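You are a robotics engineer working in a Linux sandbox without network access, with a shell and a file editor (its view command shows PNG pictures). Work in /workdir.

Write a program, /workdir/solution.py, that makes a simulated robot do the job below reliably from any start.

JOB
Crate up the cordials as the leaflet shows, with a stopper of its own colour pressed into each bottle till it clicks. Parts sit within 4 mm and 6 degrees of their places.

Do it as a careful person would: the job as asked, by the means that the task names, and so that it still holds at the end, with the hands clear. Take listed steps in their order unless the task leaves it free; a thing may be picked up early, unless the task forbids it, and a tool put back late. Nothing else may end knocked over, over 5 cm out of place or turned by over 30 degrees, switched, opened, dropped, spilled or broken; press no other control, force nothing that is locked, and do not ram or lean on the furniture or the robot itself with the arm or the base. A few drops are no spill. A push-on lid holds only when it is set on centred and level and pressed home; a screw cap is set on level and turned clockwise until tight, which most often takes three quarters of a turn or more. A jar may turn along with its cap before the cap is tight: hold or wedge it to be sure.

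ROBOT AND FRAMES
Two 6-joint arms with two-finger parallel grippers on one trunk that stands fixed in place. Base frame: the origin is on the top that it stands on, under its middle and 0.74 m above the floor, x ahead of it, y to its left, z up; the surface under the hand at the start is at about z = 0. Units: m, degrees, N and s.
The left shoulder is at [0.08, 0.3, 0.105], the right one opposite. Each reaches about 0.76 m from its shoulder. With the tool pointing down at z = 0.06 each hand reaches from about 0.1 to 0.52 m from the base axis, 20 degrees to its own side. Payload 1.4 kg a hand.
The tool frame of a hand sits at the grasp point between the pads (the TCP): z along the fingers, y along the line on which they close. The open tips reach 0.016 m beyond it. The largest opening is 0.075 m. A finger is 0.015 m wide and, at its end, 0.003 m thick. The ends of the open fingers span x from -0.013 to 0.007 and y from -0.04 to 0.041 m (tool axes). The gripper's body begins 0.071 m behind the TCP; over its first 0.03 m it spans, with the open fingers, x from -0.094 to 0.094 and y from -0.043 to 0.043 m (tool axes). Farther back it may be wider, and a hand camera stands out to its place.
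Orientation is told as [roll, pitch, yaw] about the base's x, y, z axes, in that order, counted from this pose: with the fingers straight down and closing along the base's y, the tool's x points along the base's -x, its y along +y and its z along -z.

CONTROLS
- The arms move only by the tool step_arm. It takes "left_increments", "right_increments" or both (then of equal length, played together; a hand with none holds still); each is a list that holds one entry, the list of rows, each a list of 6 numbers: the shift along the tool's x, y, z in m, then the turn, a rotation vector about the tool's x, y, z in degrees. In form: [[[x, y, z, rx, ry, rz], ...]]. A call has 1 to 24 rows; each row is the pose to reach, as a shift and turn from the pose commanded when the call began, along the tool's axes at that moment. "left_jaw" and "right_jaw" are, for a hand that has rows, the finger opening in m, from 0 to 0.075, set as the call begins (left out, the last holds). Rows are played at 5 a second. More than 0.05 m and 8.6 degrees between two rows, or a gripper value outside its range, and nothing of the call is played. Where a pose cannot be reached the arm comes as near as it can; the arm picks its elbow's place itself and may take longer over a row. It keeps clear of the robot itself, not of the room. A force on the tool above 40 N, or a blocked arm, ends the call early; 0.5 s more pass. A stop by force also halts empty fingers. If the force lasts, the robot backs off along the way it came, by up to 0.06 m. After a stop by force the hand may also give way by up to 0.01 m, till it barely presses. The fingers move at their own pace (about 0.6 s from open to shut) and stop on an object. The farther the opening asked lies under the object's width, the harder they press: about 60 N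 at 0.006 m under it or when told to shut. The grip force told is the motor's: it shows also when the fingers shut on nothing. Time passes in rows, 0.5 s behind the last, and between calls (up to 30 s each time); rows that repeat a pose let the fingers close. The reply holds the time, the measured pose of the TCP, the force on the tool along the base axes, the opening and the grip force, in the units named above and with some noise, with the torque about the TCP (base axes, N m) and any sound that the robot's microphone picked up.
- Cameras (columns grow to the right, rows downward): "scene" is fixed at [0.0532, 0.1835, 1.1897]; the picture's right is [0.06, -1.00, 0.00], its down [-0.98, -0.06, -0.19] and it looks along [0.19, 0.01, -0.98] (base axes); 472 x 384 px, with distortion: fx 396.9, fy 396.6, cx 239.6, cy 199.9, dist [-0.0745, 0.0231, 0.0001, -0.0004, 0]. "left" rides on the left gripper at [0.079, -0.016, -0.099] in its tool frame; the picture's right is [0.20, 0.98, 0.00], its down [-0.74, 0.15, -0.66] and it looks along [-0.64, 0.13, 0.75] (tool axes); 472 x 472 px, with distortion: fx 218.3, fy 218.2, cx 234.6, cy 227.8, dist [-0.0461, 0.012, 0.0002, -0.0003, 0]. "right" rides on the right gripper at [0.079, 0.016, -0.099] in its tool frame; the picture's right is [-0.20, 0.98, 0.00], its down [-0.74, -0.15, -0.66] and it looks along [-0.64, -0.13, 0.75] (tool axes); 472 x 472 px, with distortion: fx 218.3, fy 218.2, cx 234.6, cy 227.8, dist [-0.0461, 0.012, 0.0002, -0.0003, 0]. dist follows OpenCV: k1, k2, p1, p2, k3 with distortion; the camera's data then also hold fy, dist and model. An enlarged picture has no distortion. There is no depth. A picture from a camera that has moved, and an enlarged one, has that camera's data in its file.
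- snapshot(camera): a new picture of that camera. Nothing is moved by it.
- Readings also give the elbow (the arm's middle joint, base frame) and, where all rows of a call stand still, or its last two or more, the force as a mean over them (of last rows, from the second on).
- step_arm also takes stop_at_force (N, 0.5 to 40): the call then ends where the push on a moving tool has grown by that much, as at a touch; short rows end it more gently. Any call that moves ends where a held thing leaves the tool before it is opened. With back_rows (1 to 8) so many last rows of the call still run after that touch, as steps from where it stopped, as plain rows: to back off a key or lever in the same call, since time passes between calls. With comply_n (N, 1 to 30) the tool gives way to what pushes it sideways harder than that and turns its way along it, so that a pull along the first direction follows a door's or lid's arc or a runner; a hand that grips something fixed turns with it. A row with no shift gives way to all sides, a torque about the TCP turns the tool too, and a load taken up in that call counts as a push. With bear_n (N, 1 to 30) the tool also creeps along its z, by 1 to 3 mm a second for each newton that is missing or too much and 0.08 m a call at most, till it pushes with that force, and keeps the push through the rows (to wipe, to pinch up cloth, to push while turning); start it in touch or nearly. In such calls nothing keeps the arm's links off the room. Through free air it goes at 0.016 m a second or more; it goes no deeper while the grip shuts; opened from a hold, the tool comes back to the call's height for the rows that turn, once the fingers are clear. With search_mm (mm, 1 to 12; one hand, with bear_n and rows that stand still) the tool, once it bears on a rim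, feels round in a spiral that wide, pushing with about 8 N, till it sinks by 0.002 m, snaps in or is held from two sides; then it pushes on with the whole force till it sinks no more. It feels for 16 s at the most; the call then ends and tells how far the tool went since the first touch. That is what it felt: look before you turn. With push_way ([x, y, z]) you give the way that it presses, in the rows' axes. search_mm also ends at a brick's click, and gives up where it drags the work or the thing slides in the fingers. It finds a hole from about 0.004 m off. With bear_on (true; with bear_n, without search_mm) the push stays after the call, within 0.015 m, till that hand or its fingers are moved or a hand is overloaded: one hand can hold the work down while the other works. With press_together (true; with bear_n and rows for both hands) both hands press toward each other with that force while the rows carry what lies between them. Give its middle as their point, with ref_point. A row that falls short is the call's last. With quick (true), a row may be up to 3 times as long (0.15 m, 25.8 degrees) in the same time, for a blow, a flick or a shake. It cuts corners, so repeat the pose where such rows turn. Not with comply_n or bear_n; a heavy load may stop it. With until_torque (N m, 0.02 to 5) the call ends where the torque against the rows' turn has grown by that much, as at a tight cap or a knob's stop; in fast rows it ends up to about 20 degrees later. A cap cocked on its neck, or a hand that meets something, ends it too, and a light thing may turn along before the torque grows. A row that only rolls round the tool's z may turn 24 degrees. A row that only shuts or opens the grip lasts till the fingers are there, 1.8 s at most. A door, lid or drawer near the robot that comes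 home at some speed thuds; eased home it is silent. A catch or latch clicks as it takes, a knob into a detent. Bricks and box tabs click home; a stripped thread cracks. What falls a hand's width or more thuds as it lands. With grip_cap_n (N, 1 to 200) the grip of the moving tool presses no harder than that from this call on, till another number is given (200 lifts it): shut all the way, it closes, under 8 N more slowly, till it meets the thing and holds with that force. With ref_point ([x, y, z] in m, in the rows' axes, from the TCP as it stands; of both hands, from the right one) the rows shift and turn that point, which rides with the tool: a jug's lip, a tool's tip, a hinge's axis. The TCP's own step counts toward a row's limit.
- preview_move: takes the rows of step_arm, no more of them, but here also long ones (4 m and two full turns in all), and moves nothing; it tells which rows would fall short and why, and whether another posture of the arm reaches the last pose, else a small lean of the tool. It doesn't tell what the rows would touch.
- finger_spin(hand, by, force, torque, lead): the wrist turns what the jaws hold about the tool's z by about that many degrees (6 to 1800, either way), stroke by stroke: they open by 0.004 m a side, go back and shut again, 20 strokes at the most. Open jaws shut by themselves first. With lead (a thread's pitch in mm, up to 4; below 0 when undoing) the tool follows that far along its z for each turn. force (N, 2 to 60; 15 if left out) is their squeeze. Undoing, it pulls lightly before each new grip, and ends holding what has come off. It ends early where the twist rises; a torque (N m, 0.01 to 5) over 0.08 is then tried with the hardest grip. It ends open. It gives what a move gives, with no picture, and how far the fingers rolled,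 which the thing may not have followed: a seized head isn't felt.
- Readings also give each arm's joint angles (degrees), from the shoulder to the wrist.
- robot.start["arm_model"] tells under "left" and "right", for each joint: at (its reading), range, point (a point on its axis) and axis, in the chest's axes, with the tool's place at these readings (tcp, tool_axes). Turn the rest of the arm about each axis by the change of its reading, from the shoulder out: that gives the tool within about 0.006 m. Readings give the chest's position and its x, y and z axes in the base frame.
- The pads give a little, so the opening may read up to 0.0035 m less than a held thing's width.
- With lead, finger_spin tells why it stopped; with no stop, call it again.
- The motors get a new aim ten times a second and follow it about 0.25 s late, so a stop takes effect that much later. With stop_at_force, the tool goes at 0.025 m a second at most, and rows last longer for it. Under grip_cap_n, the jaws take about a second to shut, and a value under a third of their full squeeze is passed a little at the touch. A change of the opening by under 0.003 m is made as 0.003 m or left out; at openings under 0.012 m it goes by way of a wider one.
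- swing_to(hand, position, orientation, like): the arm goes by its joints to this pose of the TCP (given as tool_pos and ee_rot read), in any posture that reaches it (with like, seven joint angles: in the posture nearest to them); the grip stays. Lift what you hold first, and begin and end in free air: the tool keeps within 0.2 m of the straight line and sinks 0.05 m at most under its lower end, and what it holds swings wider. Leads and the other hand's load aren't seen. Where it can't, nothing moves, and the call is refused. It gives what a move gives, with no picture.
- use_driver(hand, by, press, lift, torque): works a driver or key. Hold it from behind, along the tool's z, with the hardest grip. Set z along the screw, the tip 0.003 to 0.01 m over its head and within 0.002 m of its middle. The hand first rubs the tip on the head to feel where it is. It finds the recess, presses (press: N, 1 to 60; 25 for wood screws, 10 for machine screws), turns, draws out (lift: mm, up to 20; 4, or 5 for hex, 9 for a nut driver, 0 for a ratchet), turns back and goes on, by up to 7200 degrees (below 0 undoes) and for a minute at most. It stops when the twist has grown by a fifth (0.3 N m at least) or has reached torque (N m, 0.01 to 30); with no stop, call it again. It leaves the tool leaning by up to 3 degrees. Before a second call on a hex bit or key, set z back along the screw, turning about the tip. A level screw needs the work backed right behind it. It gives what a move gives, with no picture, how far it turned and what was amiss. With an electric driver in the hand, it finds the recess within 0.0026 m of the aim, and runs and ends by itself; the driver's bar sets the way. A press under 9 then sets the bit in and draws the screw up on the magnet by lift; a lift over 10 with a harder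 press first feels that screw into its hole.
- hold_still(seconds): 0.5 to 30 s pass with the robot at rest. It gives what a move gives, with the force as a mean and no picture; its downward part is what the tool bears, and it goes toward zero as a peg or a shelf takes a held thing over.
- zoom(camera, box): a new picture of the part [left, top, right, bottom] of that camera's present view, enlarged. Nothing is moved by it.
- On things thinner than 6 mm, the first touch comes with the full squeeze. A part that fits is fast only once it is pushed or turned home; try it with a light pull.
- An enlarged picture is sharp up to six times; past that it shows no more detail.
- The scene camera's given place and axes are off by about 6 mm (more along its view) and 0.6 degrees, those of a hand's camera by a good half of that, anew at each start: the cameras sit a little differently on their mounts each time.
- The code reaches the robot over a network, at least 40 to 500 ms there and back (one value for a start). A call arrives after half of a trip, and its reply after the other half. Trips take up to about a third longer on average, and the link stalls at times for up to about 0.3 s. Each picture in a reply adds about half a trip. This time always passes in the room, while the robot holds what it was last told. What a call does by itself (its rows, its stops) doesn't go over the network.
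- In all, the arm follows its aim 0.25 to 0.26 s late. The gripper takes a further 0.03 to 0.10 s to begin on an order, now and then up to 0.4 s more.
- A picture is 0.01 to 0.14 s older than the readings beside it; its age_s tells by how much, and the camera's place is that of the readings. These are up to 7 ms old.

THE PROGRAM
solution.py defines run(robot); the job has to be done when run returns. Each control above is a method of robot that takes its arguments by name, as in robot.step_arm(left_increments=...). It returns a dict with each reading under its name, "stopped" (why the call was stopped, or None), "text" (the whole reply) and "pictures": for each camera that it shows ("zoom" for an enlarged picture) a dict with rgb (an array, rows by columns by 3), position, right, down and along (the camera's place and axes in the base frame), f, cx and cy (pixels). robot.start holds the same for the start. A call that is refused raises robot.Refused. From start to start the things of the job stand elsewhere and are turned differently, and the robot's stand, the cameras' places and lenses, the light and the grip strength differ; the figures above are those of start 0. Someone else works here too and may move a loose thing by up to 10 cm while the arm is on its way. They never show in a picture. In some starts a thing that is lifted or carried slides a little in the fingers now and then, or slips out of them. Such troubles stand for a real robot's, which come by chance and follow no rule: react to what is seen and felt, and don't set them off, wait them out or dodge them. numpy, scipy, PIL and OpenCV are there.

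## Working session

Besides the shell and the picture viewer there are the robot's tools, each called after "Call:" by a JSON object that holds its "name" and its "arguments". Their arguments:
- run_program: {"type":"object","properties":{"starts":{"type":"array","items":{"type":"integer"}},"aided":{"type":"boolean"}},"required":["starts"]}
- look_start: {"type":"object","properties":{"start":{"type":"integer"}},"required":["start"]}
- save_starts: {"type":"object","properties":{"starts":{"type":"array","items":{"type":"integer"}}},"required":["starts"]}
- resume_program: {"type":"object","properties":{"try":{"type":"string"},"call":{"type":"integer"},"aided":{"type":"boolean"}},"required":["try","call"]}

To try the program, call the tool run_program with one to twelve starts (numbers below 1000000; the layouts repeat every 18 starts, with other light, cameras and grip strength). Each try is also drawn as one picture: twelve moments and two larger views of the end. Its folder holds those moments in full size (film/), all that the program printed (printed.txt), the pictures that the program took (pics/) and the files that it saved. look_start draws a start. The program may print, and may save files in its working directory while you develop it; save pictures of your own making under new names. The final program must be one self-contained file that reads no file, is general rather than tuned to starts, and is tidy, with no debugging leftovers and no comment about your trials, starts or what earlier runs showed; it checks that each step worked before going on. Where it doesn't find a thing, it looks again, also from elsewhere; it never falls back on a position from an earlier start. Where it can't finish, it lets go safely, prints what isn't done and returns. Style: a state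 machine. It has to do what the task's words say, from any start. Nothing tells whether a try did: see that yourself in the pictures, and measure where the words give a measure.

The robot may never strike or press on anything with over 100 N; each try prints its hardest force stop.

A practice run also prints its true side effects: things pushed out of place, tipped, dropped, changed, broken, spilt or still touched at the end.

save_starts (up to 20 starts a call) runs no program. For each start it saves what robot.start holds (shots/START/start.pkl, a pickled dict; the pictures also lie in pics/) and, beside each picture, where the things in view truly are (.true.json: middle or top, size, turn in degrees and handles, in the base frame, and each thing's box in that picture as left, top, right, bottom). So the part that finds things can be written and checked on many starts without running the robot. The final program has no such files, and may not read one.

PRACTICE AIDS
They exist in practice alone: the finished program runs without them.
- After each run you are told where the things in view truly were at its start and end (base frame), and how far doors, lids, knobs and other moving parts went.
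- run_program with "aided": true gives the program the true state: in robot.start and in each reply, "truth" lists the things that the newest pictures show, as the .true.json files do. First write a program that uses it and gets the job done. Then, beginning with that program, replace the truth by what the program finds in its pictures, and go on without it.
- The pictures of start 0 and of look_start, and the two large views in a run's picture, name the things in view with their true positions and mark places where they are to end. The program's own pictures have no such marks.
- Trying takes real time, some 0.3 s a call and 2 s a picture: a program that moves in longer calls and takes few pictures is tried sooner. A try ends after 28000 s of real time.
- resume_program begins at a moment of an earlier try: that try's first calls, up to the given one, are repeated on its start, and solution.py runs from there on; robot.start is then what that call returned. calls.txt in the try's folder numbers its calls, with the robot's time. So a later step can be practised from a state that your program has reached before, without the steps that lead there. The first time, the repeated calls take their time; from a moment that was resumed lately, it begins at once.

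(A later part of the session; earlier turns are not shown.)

Call:
{"name": "run_program", "arguments": {"starts": [84,85,86,87,88,89,90,91,92,93,94,95], "aided": true}}

```text
start 84: the program ran to its end; ended at 2571 s after 1388 calls; force stops 4, the hardest at 43 N; side effects: none; picture: runs/025_start84/film.png
truly, at the start (base frame, m): cordial crate middle [0.377, -0.225, 0.037], turned -87.0 degrees; long divider middle [0.354, 0.048, 0.055], turned -125.0 degrees; short divider middle [0.272, 0.105, 0.055], turned -125.0 degrees; short divider middle [0.313, 0.076, 0.055], turned -125.0 degrees; plum cordial bottle middle [0.144, -0.551, 0.083], turned 117.0 degrees; apple cordial bottle middle [0.478, -0.523, 0.083], turned -128.0 degrees; rhubarb cordial bottle middle [0.369, -0.527, 0.083], turned 140.0 degrees; rhubarb cordial bottle middle [0.522, -0.408, 0.083], turned 143.0 degrees; apple cordial bottle middle [0.322, -0.405, 0.083], turned -10.0 degrees; plum cordial bottle middle [0.531, -0.231, 0.083], turned 128.0 degrees; purple stopper middle [0.251, -0.441, 0.015], turned 114.0 degrees; yellow stopper middle [0.503, -0.317, 0.015], turned 138.0 degrees; pink stopper middle [0.188, -0.157, 0.015], turned 124.0 degrees; pink stopper middle [0.375, -0.628, 0.015], turned -93.0 degrees; yellow stopper middle [0.148, -0.47, 0.015], turned 63.0 degrees; purple stopper middle [0.285, -0.178, 0.013], turned 30.0 degrees
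truly, at the end (base frame, m): cordial crate middle [0.377, -0.226, 0.037], turned -98.0 degrees; long divider middle [0.377, -0.225, 0.051], turned -98.0 degrees; short divider middle [0.373, -0.254, 0.051], turned 171.0 degrees; short divider middle [0.381, -0.197, 0.051], turned 173.0 degrees; plum cordial bottle middle [0.416, -0.172, 0.091], turned -153.0 degrees; apple cordial bottle middle [0.408, -0.228, 0.091], turned -63.0 degrees; rhubarb cordial bottle middle [0.357, -0.163, 0.091], turned -161.0 degrees; rhubarb cordial bottle middle [0.4, -0.286, 0.091], turned -167.0 degrees; apple cordial bottle middle [0.349, -0.221, 0.091], turned 44.0 degrees; plum cordial bottle middle [0.34, -0.278, 0.091], turned 101.0 degrees; purple stopper middle [0.416, -0.172, 0.174], turned 166.0 degrees; yellow stopper middle [0.349, -0.221, 0.174], turned 132.0 degrees; pink stopper middle [0.4, -0.286, 0.174], turned 105.0 degrees; pink stopper middle [0.357, -0.163, 0.174], turned -31.0 degrees; yellow stopper middle [0.408, -0.228, 0.174], turned 168.0 degrees; purple stopper middle [0.372, -0.254, 0.109], turned 81.0 degrees
Trouble: the plum stopper is not seen in the fingers.
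Trouble: the plum stopper is not seen in the fingers.
Trouble: the plum stopper is not seen in the fingers.
Trouble: the plum stopper did not click.
Trouble: the plum stopper did not click.
Trouble: the plum stopper did not click.
Trouble: the plum stopper did not click.
Trouble: the plum stopper did not click.
Trouble: the plum stopper is not seen where it was set down.
Trouble: the plum stopper is not where it was.
Trouble: no way is found to bring the plum stopper to its place.
Trouble: the plum stopper is not where it was.
Not done: plum stopper.
pictures 601 time 2570.9 rss 330
calls 1389 cpu 264

start 85: the program ran to its end; ended at 1398 s after 792 calls; force stops 0; side effects: none; picture: runs/025_start85/film.png
truly, at the start (base frame, m): cordial crate middle [0.397, -0.134, 0.037], turned -146.0 degrees; long divider middle [0.47, 0.193, 0.055], turned -75.0 degrees; short divider middle [0.374, 0.166, 0.055], turned -75.0 degrees; short divider middle [0.422, 0.18, 0.055], turned -75.0 degrees; apple cordial bottle middle [0.328, -0.516, 0.083], turned 115.0 degrees; rhubarb cordial bottle middle [0.465, -0.421, 0.083], turned -74.0 degrees; rhubarb cordial bottle middle [0.125, -0.168, 0.083], turned -145.0 degrees; apple cordial bottle middle [0.373, -0.322, 0.085], turned 173.0 degrees; plum cordial bottle middle [0.608, -0.272, 0.083], turned -121.0 degrees; purple stopper middle [0.315, 0.018, 0.015], turned 169.0 degrees; yellow stopper middle [0.2, 0.007, 0.015], turned 91.0 degrees; pink stopper middle [0.194, -0.151, 0.015], turned -12.0 degrees; pink stopper middle [0.269, 0.12, 0.015], turned -132.0 degrees; yellow stopper middle [0.177, -0.04, 0.015], turned 90.0 degrees; purple stopper middle [0.411, 0.022, 0.015], turned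 -61.0 degrees; divider rack middle [0.422, 0.18, 0.013], turned -75.0 degrees
truly, at the end (base frame, m): cordial crate middle [0.398, -0.103, 0.037], turned -169.0 degrees; long divider middle [0.398, -0.103, 0.051], turned 11.0 degrees; short divider middle [0.427, -0.097, 0.051], turned -78.0 degrees; short divider middle [0.369, -0.109, 0.051], turned -79.0 degrees; plum cordial bottle middle [0.461, -0.119, 0.091], turned -8.0 degrees; apple cordial bottle middle [0.394, -0.074, 0.091], turned 138.0 degrees; rhubarb cordial bottle middle [0.345, -0.143, 0.091], turned -16.0 degrees; rhubarb cordial bottle middle [0.449, -0.065, 0.091], turned -106.0 degrees; apple cordial bottle middle [0.403, -0.131, 0.091], turned -166.0 degrees; plum cordial bottle middle [0.333, -0.084, 0.091], turned -43.0 degrees; purple stopper middle [0.461, -0.119, 0.174], turned -149.0 degrees; yellow stopper middle [0.403, -0.131, 0.174], turned 104.0 degrees; pink stopper middle [0.345, -0.143, 0.174], turned 9.0 degrees; pink stopper middle [0.449, -0.065, 0.174], turned 179.0 degrees; yellow stopper middle [0.394, -0.074, 0.174], turned 71.0 degrees; purple stopper middle [0.333, -0.084, 0.174], turned -37.0 degrees
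The crate is packed and all bottles are stoppered.
pictures 289 time 1397.5 rss 267
calls 793 cpu 150

start 86: the program ran to its end; ended at 1467 s after 785 calls; force stops 0; side effects: none; picture: runs/025_start86/film.png
truly, at the start (base frame, m): cordial crate middle [0.405, 0.014, 0.037], turned -92.0 degrees; long divider middle [0.44, 0.246, 0.055], turned -89.0 degrees; short divider middle [0.34, 0.245, 0.055], turned -89.0 degrees; short divider middle [0.39, 0.246, 0.055], turned -89.0 degrees; plum cordial bottle middle [0.177, -0.204, 0.083], turned -68.0 degrees; apple cordial bottle middle [0.375, -0.356, 0.083], turned 107.0 degrees; rhubarb cordial bottle middle [0.338, -0.185, 0.083], turned -89.0 degrees; rhubarb cordial bottle middle [0.24, -0.395, 0.083], turned 51.0 degrees; apple cordial bottle middle [0.142, -0.092, 0.083], turned -77.0 degrees; plum cordial bottle middle [0.552, -0.075, 0.083], turned 117.0 degrees; purple stopper middle [0.155, 0.086, 0.015], turned -143.0 degrees; yellow stopper middle [0.547, 0.023, 0.015], turned 52.0 degrees; pink stopper middle [0.23, 0.248, 0.015], turned -120.0 degrees; pink stopper middle [0.549, -0.168, 0.015], turned 145.0 degrees; yellow stopper middle [0.294, 0.067, 0.015], turned 106.0 degrees; purple stopper middle [0.277, 0.152, 0.013], turned 87.0 degrees
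truly, at the end (base frame, m): cordial crate middle [0.405, 0.014, 0.037], turned -92.0 degrees; long divider middle [0.405, 0.014, 0.051], turned -92.0 degrees; short divider middle [0.406, 0.043, 0.051], turned -4.0 degrees; short divider middle [0.404, -0.016, 0.051], turned -2.0 degrees; plum cordial bottle middle [0.436, 0.071, 0.091], turned -30.0 degrees; apple cordial bottle middle [0.375, 0.016, 0.091], turned 171.0 degrees; rhubarb cordial bottle middle [0.377, 0.074, 0.091], turned -87.0 degrees; rhubarb cordial bottle middle [0.433, -0.046, 0.091], turned 110.0 degrees; apple cordial bottle middle [0.435, 0.012, 0.091], turned -41.0 degrees; plum cordial bottle middle [0.374, -0.043, 0.091], turned 136.0 degrees; purple stopper middle [0.436, 0.071, 0.174], turned -142.0 degrees; yellow stopper middle [0.375, 0.016, 0.174], turned 90.0 degrees; pink stopper middle [0.377, 0.074, 0.174], turned 178.0 degrees; pink stopper middle [0.433, -0.046, 0.174], turned 164.0 degrees; yellow stopper middle [0.435, 0.012, 0.174], turned 80.0 degrees; purple stopper middle [0.374, -0.043, 0.174], turned 119.0 degrees
The crate is packed and all bottles are stoppered.
pictures 288 time 1466.5 rss 267
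calls 786 cpu 129

start 87: the program ran to its end; ended at 1601 s after 812 calls; force stops 0; side effects: none; picture: runs/025_start87/film.png
truly, at the start (base frame, m): cordial crate middle [0.359, -0.06, 0.037], turned -82.0 degrees; long divider middle [0.373, 0.167, 0.055], turned -93.0 degrees; short divider middle [0.273, 0.173, 0.055], turned -93.0 degrees; short divider middle [0.323, 0.17, 0.055], turned -93.0 degrees; plum cordial bottle middle [0.171, -0.433, 0.083], turned 121.0 degrees; apple cordial bottle middle [0.513, -0.332, 0.083], turned -147.0 degrees; rhubarb cordial bottle middle [0.463, -0.231, 0.083], turned 102.0 degrees; rhubarb cordial bottle middle [0.292, -0.49, 0.083], turned 29.0 degrees; apple cordial bottle middle [0.354, -0.293, 0.083], turned -166.0 degrees; plum cordial bottle middle [0.518, -0.147, 0.083], turned 113.0 degrees; purple stopper middle [0.535, -0.243, 0.015], turned 35.0 degrees; yellow stopper middle [0.439, 0.126, 0.015], turned 170.0 degrees; pink stopper middle [0.102, 0.054, 0.015], turned 142.0 degrees; pink stopper middle [0.245, -0.074, 0.015], turned 80.0 degrees; yellow stopper middle [0.262, -0.301, 0.015], turned 19.0 degrees; purple stopper middle [0.445, 0.076, 0.015], turned -92.0 degrees
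truly, at the end (base frame, m): cordial crate middle [0.36, -0.06, 0.037], turned -82.0 degrees; long divider middle [0.36, -0.06, 0.051], turned -82.0 degrees; short divider middle [0.355, -0.03, 0.051], turned -171.0 degrees; short divider middle [0.364, -0.09, 0.051], turned -172.0 degrees; plum cordial bottle middle [0.338, -0.122, 0.091], turned -141.0 degrees; apple cordial bottle middle [0.388, -0.056, 0.091], turned -97.0 degrees; rhubarb cordial bottle middle [0.396, -0.114, 0.091], turned 147.0 degrees; rhubarb cordial bottle middle [0.324, -0.005, 0.091], turned 121.0 degrees; apple cordial bottle middle [0.332, -0.063, 0.091], turned -102.0 degrees; plum cordial bottle middle [0.381, 0.004, 0.091], turned 133.0 degrees; purple stopper middle [0.338, -0.122, 0.174], turned 64.0 degrees; yellow stopper middle [0.388, -0.056, 0.174], turned 149.0 degrees; pink stopper middle [0.324, -0.005, 0.174], turned 162.0 degrees; pink stopper middle [0.396, -0.114, 0.174], turned 116.0 degrees; yellow stopper middle [0.332, -0.063, 0.174], turned 77.0 degrees; purple stopper middle [0.381, 0.004, 0.174], turned -33.0 degrees
Trouble: the right arm was stopped.
The crate is packed and all bottles are stoppered.
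pictures 329 time 1599.9 rss 291
calls 813 cpu 132

start 88: the program ran to its end; ended at 1270 s after 733 calls; force stops 0; side effects: none; picture: runs/025_start88/film.png
truly, at the start (base frame, m): cordial crate middle [0.348, -0.156, 0.037], turned -91.0 degrees; long divider middle [0.49, 0.081, 0.055], turned -89.0 degrees; short divider middle [0.39, 0.08, 0.055], turned -89.0 degrees; short divider middle [0.44, 0.081, 0.055], turned -89.0 degrees; plum cordial bottle middle [0.2, -0.527, 0.083], turned -155.0 degrees; apple cordial bottle middle [0.283, -0.632, 0.083], turned 47.0 degrees; rhubarb cordial bottle middle [0.552, -0.377, 0.083], turned 152.0 degrees; rhubarb cordial bottle middle [0.288, -0.463, 0.083], turned -87.0 degrees; apple cordial bottle middle [0.163, -0.183, 0.083], turned -141.0 degrees; plum cordial bottle middle [0.441, -0.548, 0.083], turned -114.0 degrees; purple stopper middle [0.375, -0.348, 0.015], turned 79.0 degrees; yellow stopper middle [0.33, 0.121, 0.015], turned 51.0 degrees; pink stopper middle [0.315, -0.338, 0.015], turned 25.0 degrees; pink stopper middle [0.379, -0.438, 0.015], turned -29.0 degrees; yellow stopper middle [0.346, -0.544, 0.015], turned -57.0 degrees; purple stopper middle [0.481, -0.225, 0.015], turned -57.0 degrees
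truly, at the end (base frame, m): cordial crate middle [0.348, -0.156, 0.037], turned -91.0 degrees; long divider middle [0.349, -0.156, 0.051], turned -91.0 degrees; short divider middle [0.348, -0.185, 0.051], turned 180.0 degrees; short divider middle [0.349, -0.126, 0.051], turned 179.0 degrees; plum cordial bottle middle [0.379, -0.097, 0.091], turned -66.0 degrees; apple cordial bottle middle [0.378, -0.156, 0.091], turned 157.0 degrees; rhubarb cordial bottle middle [0.319, -0.096, 0.091], turned 173.0 degrees; rhubarb cordial bottle middle [0.377, -0.217, 0.091], turned -3.0 degrees; apple cordial bottle middle [0.32, -0.156, 0.091], turned -132.0 degrees; plum cordial bottle middle [0.319, -0.214, 0.091], turned -36.0 degrees; purple stopper middle [0.379, -0.097, 0.174], turned 129.0 degrees; yellow stopper middle [0.378, -0.156, 0.174], turned 19.0 degrees; pink stopper middle [0.377, -0.217, 0.174], turned 54.0 degrees; pink stopper middle [0.319, -0.096, 0.174], turned 8.0 degrees; yellow stopper middle [0.32, -0.156, 0.174], turned 32.0 degrees; purple stopper middle [0.319, -0.214, 0.174], turned -118.0 degrees
The crate is packed and all bottles are stoppered.
pictures 275 time 1270.0 rss 286
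calls 734 cpu 113

start 89: the program ran to its end; ended at 1516 s after 747 calls; force stops 0; side effects: none; picture: runs/025_start89/film.png
truly, at the start (base frame, m): cordial crate middle [0.567, -0.205, 0.037], turned -59.0 degrees; long divider middle [0.351, 0.169, 0.055], turned -121.0 degrees; short divider middle [0.266, 0.221, 0.055], turned -121.0 degrees; short divider middle [0.308, 0.195, 0.055], turned -121.0 degrees; plum cordial bottle middle [0.178, -0.484, 0.083], turned 178.0 degrees; apple cordial bottle middle [0.439, -0.427, 0.083], turned -68.0 degrees; rhubarb cordial bottle middle [0.202, -0.411, 0.083], turned -9.0 degrees; rhubarb cordial bottle middle [0.319, -0.097, 0.083], turned 49.0 degrees; apple cordial bottle middle [0.34, -0.452, 0.083], turned 116.0 degrees; plum cordial bottle middle [0.165, -0.22, 0.083], turned 111.0 degrees; purple stopper middle [0.38, -0.261, 0.015], turned 145.0 degrees; yellow stopper middle [0.157, -0.043, 0.015], turned 24.0 degrees; pink stopper middle [0.405, -0.074, 0.015], turned 74.0 degrees; pink stopper middle [0.351, -0.353, 0.015], turned -63.0 degrees; yellow stopper middle [0.202, 0.026, 0.013], turned -72.0 degrees; purple stopper middle [0.407, -0.158, 0.015], turned 171.0 degrees
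truly, at the end (base frame, m): cordial crate middle [0.532, -0.205, 0.037], turned -37.0 degrees; long divider middle [0.532, -0.205, 0.051], turned 143.0 degrees; short divider middle [0.556, -0.223, 0.051], turned -128.0 degrees; short divider middle [0.509, -0.188, 0.051], turned -127.0 degrees; plum cordial bottle middle [0.562, -0.263, 0.091], turned -82.0 degrees; apple cordial bottle middle [0.516, -0.228, 0.091], turned -46.0 degrees; rhubarb cordial bottle middle [0.468, -0.193, 0.091], turned 49.0 degrees; rhubarb cordial bottle middle [0.599, -0.217, 0.091], turned 29.0 degrees; apple cordial bottle middle [0.55, -0.181, 0.091], turned 158.0 degrees; plum cordial bottle middle [0.502, -0.145, 0.091], turned 104.0 degrees; purple stopper middle [0.502, -0.145, 0.174], turned 147.0 degrees; yellow stopper middle [0.516, -0.228, 0.174], turned -33.0 degrees; pink stopper middle [0.468, -0.193, 0.174], turned 56.0 degrees; pink stopper middle [0.599, -0.217, 0.174], turned -53.0 degrees; yellow stopper middle [0.55, -0.181, 0.174], turned 114.0 degrees; purple stopper middle [0.562, -0.263, 0.174], turned -133.0 degrees
The crate is packed and all bottles are stoppered.
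pictures 266 time 1514.8 rss 280
calls 748 cpu 139

start 90: the program ran to its end; ended at 1390 s after 792 calls; force stops 0; side effects: none; picture: runs/025_start90/film.png
truly, at the start (base frame, m): cordial crate middle [0.383, 0.271, 0.037], turned 179.0 degrees; long divider middle [0.428, 0.452, 0.055], turned -93.0 degrees; short divider middle [0.328, 0.458, 0.055], turned -93.0 degrees; short divider middle [0.378, 0.455, 0.055], turned -93.0 degrees; plum cordial bottle middle [0.214, -0.163, 0.083], turned -20.0 degrees; apple cordial bottle middle [0.1, 0.021, 0.083], turned -135.0 degrees; rhubarb cordial bottle middle [0.593, -0.038, 0.083], turned 143.0 degrees; rhubarb cordial bottle middle [0.47, 0.134, 0.083], turned 7.0 degrees; apple cordial bottle middle [0.272, -0.002, 0.083], turned -7.0 degrees; plum cordial bottle middle [0.392, -0.018, 0.083], turned -65.0 degrees; purple stopper middle [0.453, -0.163, 0.015], turned 54.0 degrees; yellow stopper middle [0.577, 0.251, 0.015], turned 136.0 degrees; pink stopper middle [0.201, -0.06, 0.015], turned 162.0 degrees; pink stopper middle [0.393, 0.102, 0.015], turned 147.0 degrees; yellow stopper middle [0.488, 0.398, 0.015], turned 92.0 degrees; purple stopper middle [0.163, 0.24, 0.015], turned -171.0 degrees
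truly, at the end (base frame, m): cordial crate middle [0.384, 0.236, 0.037], turned -170.0 degrees; long divider middle [0.384, 0.236, 0.051], turned -170.0 degrees; short divider middle [0.356, 0.231, 0.051], turned 100.0 degrees; short divider middle [0.414, 0.241, 0.051], turned 100.0 degrees; plum cordial bottle middle [0.447, 0.217, 0.091], turned 41.0 degrees; apple cordial bottle middle [0.39, 0.208, 0.091], turned -71.0 degrees; rhubarb cordial bottle middle [0.438, 0.276, 0.091], turned 136.0 degrees; rhubarb cordial bottle middle [0.333, 0.197, 0.091], turned 18.0 degrees; apple cordial bottle middle [0.379, 0.266, 0.091], turned 4.0 degrees; plum cordial bottle middle [0.322, 0.256, 0.091], turned -54.0 degrees; purple stopper middle [0.322, 0.256, 0.174], turned 82.0 degrees; yellow stopper middle [0.379, 0.266, 0.174], turned 77.0 degrees; pink stopper middle [0.333, 0.197, 0.174], turned -147.0 degrees; pink stopper middle [0.438, 0.276, 0.174], turned 105.0 degrees; yellow stopper middle [0.39, 0.208, 0.174], turned 63.0 degrees; purple stopper middle [0.447, 0.217, 0.174], turned 29.0 degrees
The crate is packed and all bottles are stoppered.
pictures 296 time 1390.1 rss 275
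calls 793 cpu 142

start 91: the program ran to its end; ended at 1856 s after 962 calls; force stops 0; side effects: none; picture: runs/025_start91/film.png
truly, at the start (base frame, m): cordial crate middle [0.56, 0.034, 0.037], turned -166.0 degrees; long divider middle [0.406, 0.42, 0.055], turned -65.0 degrees; short divider middle [0.316, 0.378, 0.055], turned -65.0 degrees; short divider middle [0.361, 0.399, 0.055], turned -65.0 degrees; plum cordial bottle middle [0.263, -0.191, 0.083], turned -106.0 degrees; apple cordial bottle middle [0.568, -0.125, 0.083], turned 112.0 degrees; rhubarb cordial bottle middle [0.362, -0.265, 0.083], turned -24.0 degrees; apple cordial bottle middle [0.131, -0.028, 0.083], turned -126.0 degrees; plum cordial bottle middle [0.481, -0.148, 0.083], turned 63.0 degrees; purple stopper middle [0.16, -0.277, 0.015], turned 21.0 degrees; yellow stopper middle [0.346, 0.221, 0.015], turned -139.0 degrees; pink stopper middle [0.129, 0.055, 0.015], turned 87.0 degrees; pink stopper middle [0.346, -0.083, 0.015], turned -52.0 degrees; yellow stopper middle [0.343, 0.165, 0.015], turned -177.0 degrees; purple stopper middle [0.391, 0.157, 0.015], turned 84.0 degrees; divider rack middle [0.361, 0.399, 0.013], turned -65.0 degrees
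truly, at the end (base frame, m): cordial crate middle [0.538, 0.057, 0.037], turned -143.0 degrees; long divider middle [0.537, 0.057, 0.051], turned 37.0 degrees; short divider middle [0.514, 0.039, 0.051], turned -51.0 degrees; short divider middle [0.561, 0.074, 0.051], turned -51.0 degrees; plum cordial bottle middle [0.474, 0.043, 0.091], turned -40.0 degrees; apple cordial bottle middle [0.556, 0.036, 0.091], turned 136.0 degrees; rhubarb cordial bottle middle [0.509, 0.0, 0.091], turned 1.0 degrees; rhubarb cordial bottle middle [0.565, 0.114, 0.091], turned -24.0 degrees; apple cordial bottle middle [0.518, 0.079, 0.091], turned -60.0 degrees; plum cordial bottle middle [0.602, 0.068, 0.091], turned 90.0 degrees; purple stopper middle [0.602, 0.068, 0.174], turned 140.0 degrees; yellow stopper middle [0.518, 0.079, 0.174], turned -138.0 degrees; pink stopper middle [0.509, 0.0, 0.174], turned 103.0 degrees; pink stopper middle [0.565, 0.114, 0.174], turned -25.0 degrees; yellow stopper middle [0.556, 0.036, 0.174], turned 174.0 degrees; purple stopper middle [0.474, 0.043, 0.174], turned 83.0 degrees
Trouble: the rhubarb bottle does not sit right.
The crate is packed and all bottles are stoppered.
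pictures 348 time 1855.9 rss 284
calls 963 cpu 224

start 92: the program ran to its end; ended at 1415 s after 786 calls; force stops 0; side effects: none; picture: runs/025_start92/film.png
truly, at the start (base frame, m): cordial crate middle [0.388, -0.073, 0.037], turned 99.0 degrees; long divider middle [0.439, 0.304, 0.055], turned -70.0 degrees; short divider middle [0.345, 0.269, 0.055], turned -70.0 degrees; short divider middle [0.392, 0.287, 0.055], turned -70.0 degrees; plum cordial bottle middle [0.346, -0.46, 0.083], turned 76.0 degrees; apple cordial bottle middle [0.576, -0.144, 0.083], turned -29.0 degrees; rhubarb cordial bottle middle [0.351, -0.255, 0.083], turned -6.0 degrees; rhubarb cordial bottle middle [0.25, -0.198, 0.026], turned 115.0 degrees; apple cordial bottle middle [0.448, -0.277, 0.083], turned -99.0 degrees; plum cordial bottle middle [0.141, -0.114, 0.083], turned 48.0 degrees; purple stopper middle [0.447, 0.088, 0.015], turned -89.0 degrees; yellow stopper middle [0.38, 0.087, 0.015], turned -172.0 degrees; pink stopper middle [0.57, 0.044, 0.015], turned 38.0 degrees; pink stopper middle [0.325, 0.082, 0.015], turned 136.0 degrees; yellow stopper middle [0.185, -0.017, 0.015], turned 134.0 degrees; purple stopper middle [0.13, 0.105, 0.015], turned 98.0 degrees
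truly, at the end (base frame, m): cordial crate middle [0.388, -0.073, 0.037], turned 99.0 degrees; long divider middle [0.388, -0.073, 0.051], turned -81.0 degrees; short divider middle [0.393, -0.103, 0.051], turned 9.0 degrees; short divider middle [0.384, -0.044, 0.051], turned 8.0 degrees; plum cordial bottle middle [0.408, -0.009, 0.091], turned 148.0 degrees; apple cordial bottle middle [0.417, -0.067, 0.091], turned -1.0 degrees; rhubarb cordial bottle middle [0.425, -0.127, 0.091], turned 50.0 degrees; rhubarb cordial bottle middle [0.35, -0.018, 0.091], turned -105.0 degrees; apple cordial bottle middle [0.359, -0.076, 0.091], turned -51.0 degrees; plum cordial bottle middle [0.369, -0.135, 0.091], turned 38.0 degrees; purple stopper middle [0.408, -0.009, 0.174], turned -78.0 degrees; yellow stopper middle [0.359, -0.076, 0.174], turned -164.0 degrees; pink stopper middle [0.425, -0.127, 0.174], turned 8.0 degrees; pink stopper middle [0.35, -0.018, 0.174], turned 146.0 degrees; yellow stopper middle [0.417, -0.067, 0.174], turned 141.0 degrees; purple stopper middle [0.369, -0.135, 0.174], turned 67.0 degrees
The crate is packed and all bottles are stoppered.
pictures 302 time 1414.7 rss 291
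calls 787 cpu 123

start 93: the program ran to its end; ended at 1839 s after 836 calls; force stops 0; side effects: none; picture: runs/025_start93/film.png
truly, at the start (base frame, m): cordial crate middle [0.401, 0.018, 0.037], turned -92.0 degrees; long divider middle [0.379, 0.263, 0.055], turned -99.0 degrees; short divider middle [0.28, 0.278, 0.055], turned -99.0 degrees; short divider middle [0.329, 0.271, 0.055], turned -99.0 degrees; plum cordial bottle middle [0.246, -0.396, 0.083], turned 153.0 degrees; apple cordial bottle middle [0.548, -0.347, 0.083], turned -73.0 degrees; rhubarb cordial bottle middle [0.334, -0.351, 0.083], turned -154.0 degrees; rhubarb cordial bottle middle [0.561, -0.081, 0.083], turned -121.0 degrees; apple cordial bottle middle [0.111, -0.151, 0.083], turned 9.0 degrees; plum cordial bottle middle [0.621, -0.218, 0.083], turned 95.0 degrees; purple stopper middle [0.186, 0.221, 0.015], turned -78.0 degrees; yellow stopper middle [0.203, 0.017, 0.015], turned 98.0 degrees; pink stopper middle [0.424, -0.195, 0.015], turned -91.0 degrees; pink stopper middle [0.331, -0.257, 0.015], turned 17.0 degrees; yellow stopper middle [0.151, 0.053, 0.015], turned -19.0 degrees; purple stopper middle [0.459, 0.205, 0.015], turned 99.0 degrees
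truly, at the end (base frame, m): cordial crate middle [0.401, 0.018, 0.037], turned -92.0 degrees; long divider middle [0.401, 0.018, 0.051], turned 88.0 degrees; short divider middle [0.402, 0.047, 0.051], turned 178.0 degrees; short divider middle [0.4, -0.012, 0.051], turned 178.0 degrees; plum cordial bottle middle [0.433, 0.077, 0.091], turned 172.0 degrees; apple cordial bottle middle [0.37, 0.02, 0.091], turned -14.0 degrees; rhubarb cordial bottle middle [0.426, -0.041, 0.091], turned -110.0 degrees; rhubarb cordial bottle middle [0.374, 0.079, 0.091], turned -95.0 degrees; apple cordial bottle middle [0.429, 0.015, 0.091], turned 38.0 degrees; plum cordial bottle middle [0.369, -0.04, 0.091], turned 123.0 degrees; purple stopper middle [0.369, -0.04, 0.174], turned -103.0 degrees; yellow stopper middle [0.37, 0.02, 0.174], turned -10.0 degrees; pink stopper middle [0.426, -0.041, 0.174], turned -74.0 degrees; pink stopper middle [0.374, 0.079, 0.174], turned 55.0 degrees; yellow stopper middle [0.429, 0.015, 0.174], turned -64.0 degrees; purple stopper middle [0.433, 0.077, 0.174], turned 159.0 degrees
Trouble: the plum stopper is not where it was.
The crate is packed and all bottles are stoppered.
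pictures 306 time 1838.1 rss 284
calls 837 cpu 125

start 94: the program ran to its end; ended at 1662 s after 898 calls; force stops 0; side effects: none; picture: runs/025_start94/film.png
truly, at the start (base frame, m): cordial crate middle [0.396, -0.118, 0.037], turned -123.0 degrees; long divider middle [0.496, 0.119, 0.055], turned -89.0 degrees; short divider middle [0.396, 0.117, 0.055], turned -89.0 degrees; short divider middle [0.446, 0.118, 0.055], turned -89.0 degrees; plum cordial bottle middle [0.224, -0.504, 0.083], turned -7.0 degrees; apple cordial bottle middle [0.396, -0.408, 0.083], turned -171.0 degrees; rhubarb cordial bottle middle [0.538, -0.524, 0.083], turned -10.0 degrees; rhubarb cordial bottle middle [0.544, -0.403, 0.083], turned 116.0 degrees; apple cordial bottle middle [0.232, -0.422, 0.083], turned -37.0 degrees; plum cordial bottle middle [0.341, -0.327, 0.083], turned 18.0 degrees; purple stopper middle [0.285, 0.116, 0.015], turned -33.0 degrees; yellow stopper middle [0.196, 0.044, 0.015], turned 91.0 degrees; pink stopper middle [0.164, -0.007, 0.015], turned 46.0 degrees; pink stopper middle [0.517, -0.325, 0.015], turned -89.0 degrees; yellow stopper middle [0.146, -0.236, 0.015], turned -139.0 degrees; purple stopper middle [0.539, -0.175, 0.015], turned 21.0 degrees
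truly, at the end (base frame, m): cordial crate middle [0.396, -0.118, 0.037], turned -112.0 degrees; long divider middle [0.396, -0.118, 0.051], turned -112.0 degrees; short divider middle [0.385, -0.146, 0.051], turned 159.0 degrees; short divider middle [0.407, -0.091, 0.051], turned -20.0 degrees; plum cordial bottle middle [0.443, -0.074, 0.091], turned 94.0 degrees; apple cordial bottle middle [0.367, -0.107, 0.091], turned -131.0 degrees; rhubarb cordial bottle middle [0.389, -0.054, 0.091], turned 23.0 degrees; rhubarb cordial bottle middle [0.402, -0.185, 0.091], turned 159.0 degrees; apple cordial bottle middle [0.424, -0.127, 0.091], turned 21.0 degrees; plum cordial bottle middle [0.346, -0.163, 0.091], turned 50.0 degrees; purple stopper middle [0.443, -0.074, 0.174], turned -63.0 degrees; yellow stopper middle [0.367, -0.107, 0.174], turned 160.0 degrees; pink stopper middle [0.389, -0.054, 0.174], turned 67.0 degrees; pink stopper middle [0.402, -0.185, 0.174], turned -68.0 degrees; yellow stopper middle [0.424, -0.127, 0.174], turned -99.0 degrees; purple stopper middle [0.346, -0.163, 0.174], turned -10.0 degrees
Trouble: the rhubarb bottle does not sit right.
Trouble: the left arm was stopped.
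Trouble: the left arm was stopped.
Trouble: the right arm was stopped.
The crate is packed and all bottles are stoppered.
pictures 329 time 1661.5 rss 267
calls 899 cpu 146

start 95: the program ran to its end; ended at 1650 s after 876 calls; force stops 0; side effects: none; picture: runs/025_start95/film.png
truly, at the start (base frame, m): cordial crate middle [0.417, 0.127, 0.037], turned 164.0 degrees; long divider middle [0.47, 0.355, 0.055], turned -112.0 degrees; short divider middle [0.378, 0.393, 0.055], turned -112.0 degrees; short divider middle [0.424, 0.374, 0.055], turned -112.0 degrees; plum cordial bottle middle [0.473, -0.308, 0.083], turned -156.0 degrees; apple cordial bottle middle [0.388, -0.205, 0.083], turned -22.0 degrees; rhubarb cordial bottle middle [0.64, 0.094, 0.083], turned -67.0 degrees; rhubarb cordial bottle middle [0.146, -0.051, 0.083], turned -148.0 degrees; apple cordial bottle middle [0.433, -0.121, 0.083], turned 167.0 degrees; plum cordial bottle middle [0.281, -0.131, 0.083], turned -23.0 degrees; purple stopper middle [0.243, -0.294, 0.015], turned -167.0 degrees; pink stopper middle [0.192, 0.155, 0.013], turned -66.0 degrees; pink stopper middle [0.565, -0.132, 0.015], turned 78.0 degrees; yellow stopper middle [0.265, 0.385, 0.015], turned 14.0 degrees; purple stopper middle [0.341, -0.058, 0.015], turned -147.0 degrees; divider rack middle [0.424, 0.374, 0.013], turned -112.0 degrees
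truly, at the end (base frame, m): cordial crate middle [0.42, 0.128, 0.037], turned -173.0 degrees; long divider middle [0.42, 0.128, 0.051], turned -173.0 degrees; short divider middle [0.391, 0.125, 0.051], turned 97.0 degrees; short divider middle [0.449, 0.131, 0.051], turned 96.0 degrees; plum cordial bottle middle [0.36, 0.15, 0.091], turned -139.0 degrees; apple cordial bottle middle [0.424, 0.1, 0.091], turned 5.0 degrees; rhubarb cordial bottle middle [0.365, 0.094, 0.091], turned -50.0 degrees; rhubarb cordial bottle middle [0.475, 0.165, 0.091], turned -119.0 degrees; apple cordial bottle middle [0.416, 0.156, 0.091], turned -176.0 degrees; plum cordial bottle middle [0.481, 0.104, 0.091], turned 13.0 degrees; purple stopper middle [0.481, 0.104, 0.174], turned -122.0 degrees; yellow stopper middle [0.416, 0.156, 0.174], turned 23.0 degrees; pink stopper middle [0.475, 0.165, 0.174], turned 49.0 degrees; pink stopper middle [0.365, 0.094, 0.174], turned 114.0 degrees; yellow stopper middle [0.424, 0.1, 0.174], turned -61.0 degrees; purple stopper middle [0.36, 0.15, 0.174], turned -142.0 degrees
Trouble: the right arm was stopped.
Trouble: the right arm was stopped.
The crate is packed and all bottles are stoppered.
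pictures 305 time 1649.4 rss 275
calls 877 cpu 154
```

```bash
cd /workdir; grep -n "TROUBLE\|STOPPED\|TRUTH NEW\|LOST\|FOUND" runs/025_start84/log.txt | cut -c1-170 | tail -60
```

```text
4:  15   23s   FOUND leaflet scene [635.   93.2 133.2] 
5:  15   23s   FOUND crate scene [ 389.5 -220.5   37. ] err[12.5  4.5 -0. ] tilt 0.0/0
6:  15   23s   FOUND rack scene [324.6  85.1  13. ] 
7:  15   23s   FOUND block scene [ 258.3 -189.9    9. ] 
8:  15   23s   FOUND rhubarb bottle scene [ 536.  -399.5   82.5] err[14.   8.5 -0.5] tilt 0.0/0
9:  15   23s   FOUND rhubarb bottle scene [ 382.3 -519.1   82.5] err[13.3  7.9 -0.5] tilt 0.0/0
10:  15   23s   FOUND apple bottle scene [ 490.2 -515.6   82.5] err[12.2  7.4 -0.5] tilt 0.0/0
11:  15   23s   FOUND plum bottle scene [ 545.2 -222.7   82.5] err[14.2  8.3 -0.5] tilt 0.0/0
12:  15   23s   FOUND apple bottle scene [ 334.  -396.5   82.5] err[12.   8.5 -0.5] tilt 0.0/0
13:  15   23s   FOUND plum bottle scene [ 157.2 -544.4   82.5] err[13.2  6.6 -0.5] tilt 0.0/0
14:  15   23s   FOUND rhubarb stopper scene [ 388.2 -619.4   14.5] err[13.2  8.6 -0.5] tilt 0.0/0
15:  15   23s   FOUND apple stopper scene [ 516.3 -306.    14.5] err[13.3 11.  -0.5] tilt 0.0/0
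16:  15   23s   FOUND plum stopper scene [ 264.3 -432.1   14.5] err[13.3  8.9 -0.5] tilt 0.0/0
17:  15   23s   FOUND rhubarb stopper scene [ 199.4 -147.4   14.5] err[11.4  9.6 -0.5] tilt 0.0/0
18:  15   23s   FOUND apple stopper scene [ 163.9 -461.2   14.5] err[15.9  8.8 -0.5] tilt 0.0/0
19:  15   23s   FOUND plum stopper scene [ 293.5 -167.8   13. ] err[ 8.5 10.2 -0. ] tilt 70.3/64
280: 236  432s TRUTH NEW leaflet [620.  83. 133.] -81.0 0
281: 236  432s TRUTH NEW divider rack [311.  76.  13.] -127.0 0
336: 284  526s TRUTH NEW stopper block [ 245. -200.    9.] -90.0 0
355: 296  547s TROUBLE the plum stopper is not seen in the fingers
361: 298  549s TROUBLE the plum stopper is not seen in the fingers
367: 300  551s TROUBLE the plum stopper is not seen in the fingers
985: 818 1508s STOPPED stopped in row 12 (right hand): the arm was blocked (hand on something outside); the commanded pose is now the measured one
993: 825 1515s TROUBLE the plum stopper did not click
1012: 843 1561s STOPPED stopped in row 15 (right hand): the force on the tool passed its limit at 40 N (the readings are from after the stop); the commanded pose is now t
1022: 849 1569s TROUBLE the plum stopper did not click
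1040: 865 1607s STOPPED stopped in row 11 (right hand): the force on the tool passed its limit at 43 N (the readings are from after the stop); the commanded pose is now t
1050: 871 1614s TROUBLE the plum stopper did not click
1067: 885 1646s STOPPED stopped in row 14 (right hand): the force on the tool passed its limit at 40 N (the readings are from after the stop); the commanded pose is now t
1074: 891 1653s TROUBLE the plum stopper did not click
1095: 909 1692s STOPPED stopped in row 15 (right hand): the arm was blocked; the commanded pose is now the measured one
1107: 916 1699s TROUBLE the plum stopper did not click
1125: 934 1747s STOPPED stopped in row 11 (right hand): the force on the tool passed its limit at 42 N (the readings are from after the stop); the commanded pose is now t
1134: 940 1754s   LOST plum stopper [ 352.2 -263.7  173. ]
1135: 940 1754s TROUBLE the plum stopper is not seen where it was set down
1139: 954 1772s   FOUND plum stopper scene [490.  485.1  15. ] err[  74.   657.1 -159. ] tilt 90.1/0
1148: 981 1819s   LOST plum stopper [488.7 484.9  15. ]
1157:1023 1898s   FOUND plum stopper scene [485.6 485.3  15. ] err[  69.6  657.3 -159. ] tilt 87.8/0
1165:1029 1908s   LOST plum stopper [484.6 484.8  14.9]
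1168:1033 1919s   FOUND plum stopper left [456.3 483.6  14.5] err[  40.3  655.6 -159.5] tilt 0.0/0
1176:1042 1938s   LOST plum stopper [456.4 483.6  14.5]
1178:1055 1954s   FOUND plum stopper scene [468.9 479.   14.5] err[  52.9  651.  -159.5] tilt 0.0/0
1202:1078 2009s   LOST plum stopper [468.3 466.7  13.1]
1226:1162 2154s   FOUND plum stopper scene [486.  485.3  15. ] err[  70.   657.3 -159. ] tilt 88.4/0
1245:1185 2210s   LOST plum stopper [484.9 484.7  15. ]
1246:1185 2210s TROUBLE the plum stopper is not where it was
1250:1199 2228s   FOUND plum stopper scene [470.  478.8  14.5] err[  54.   650.8 -159.5] tilt 0.0/0
1261:1225 2267s   LOST plum stopper [469.9 478.7  14.5]
1270:1262 2325s   FOUND plum stopper scene [486.1 485.2  15. ] err[  70.1  657.2 -159. ] tilt 88.1/0
1282:1278 2359s   LOST plum stopper [488.1 485.   15. ]
1291:1304 2408s TROUBLE no way is found to bring the plum stopper to its place
1302:1340 2458s   FOUND plum stopper scene [473.4 479.2  14.5] err[  57.4  651.2 -159.5] tilt 0.0/0
1311:1352 2492s   LOST plum stopper [469.7 464.2  13. ]
1313:1363 2503s   FOUND plum stopper scene [471.7 478.7  14.5] err[  55.7  650.7 -159.5] tilt 0.0/0
1338:1385 2556s   LOST plum stopper [470.2 464.5  13. ]
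1339:1385 2556s TROUBLE the plum stopper is not where it was
```

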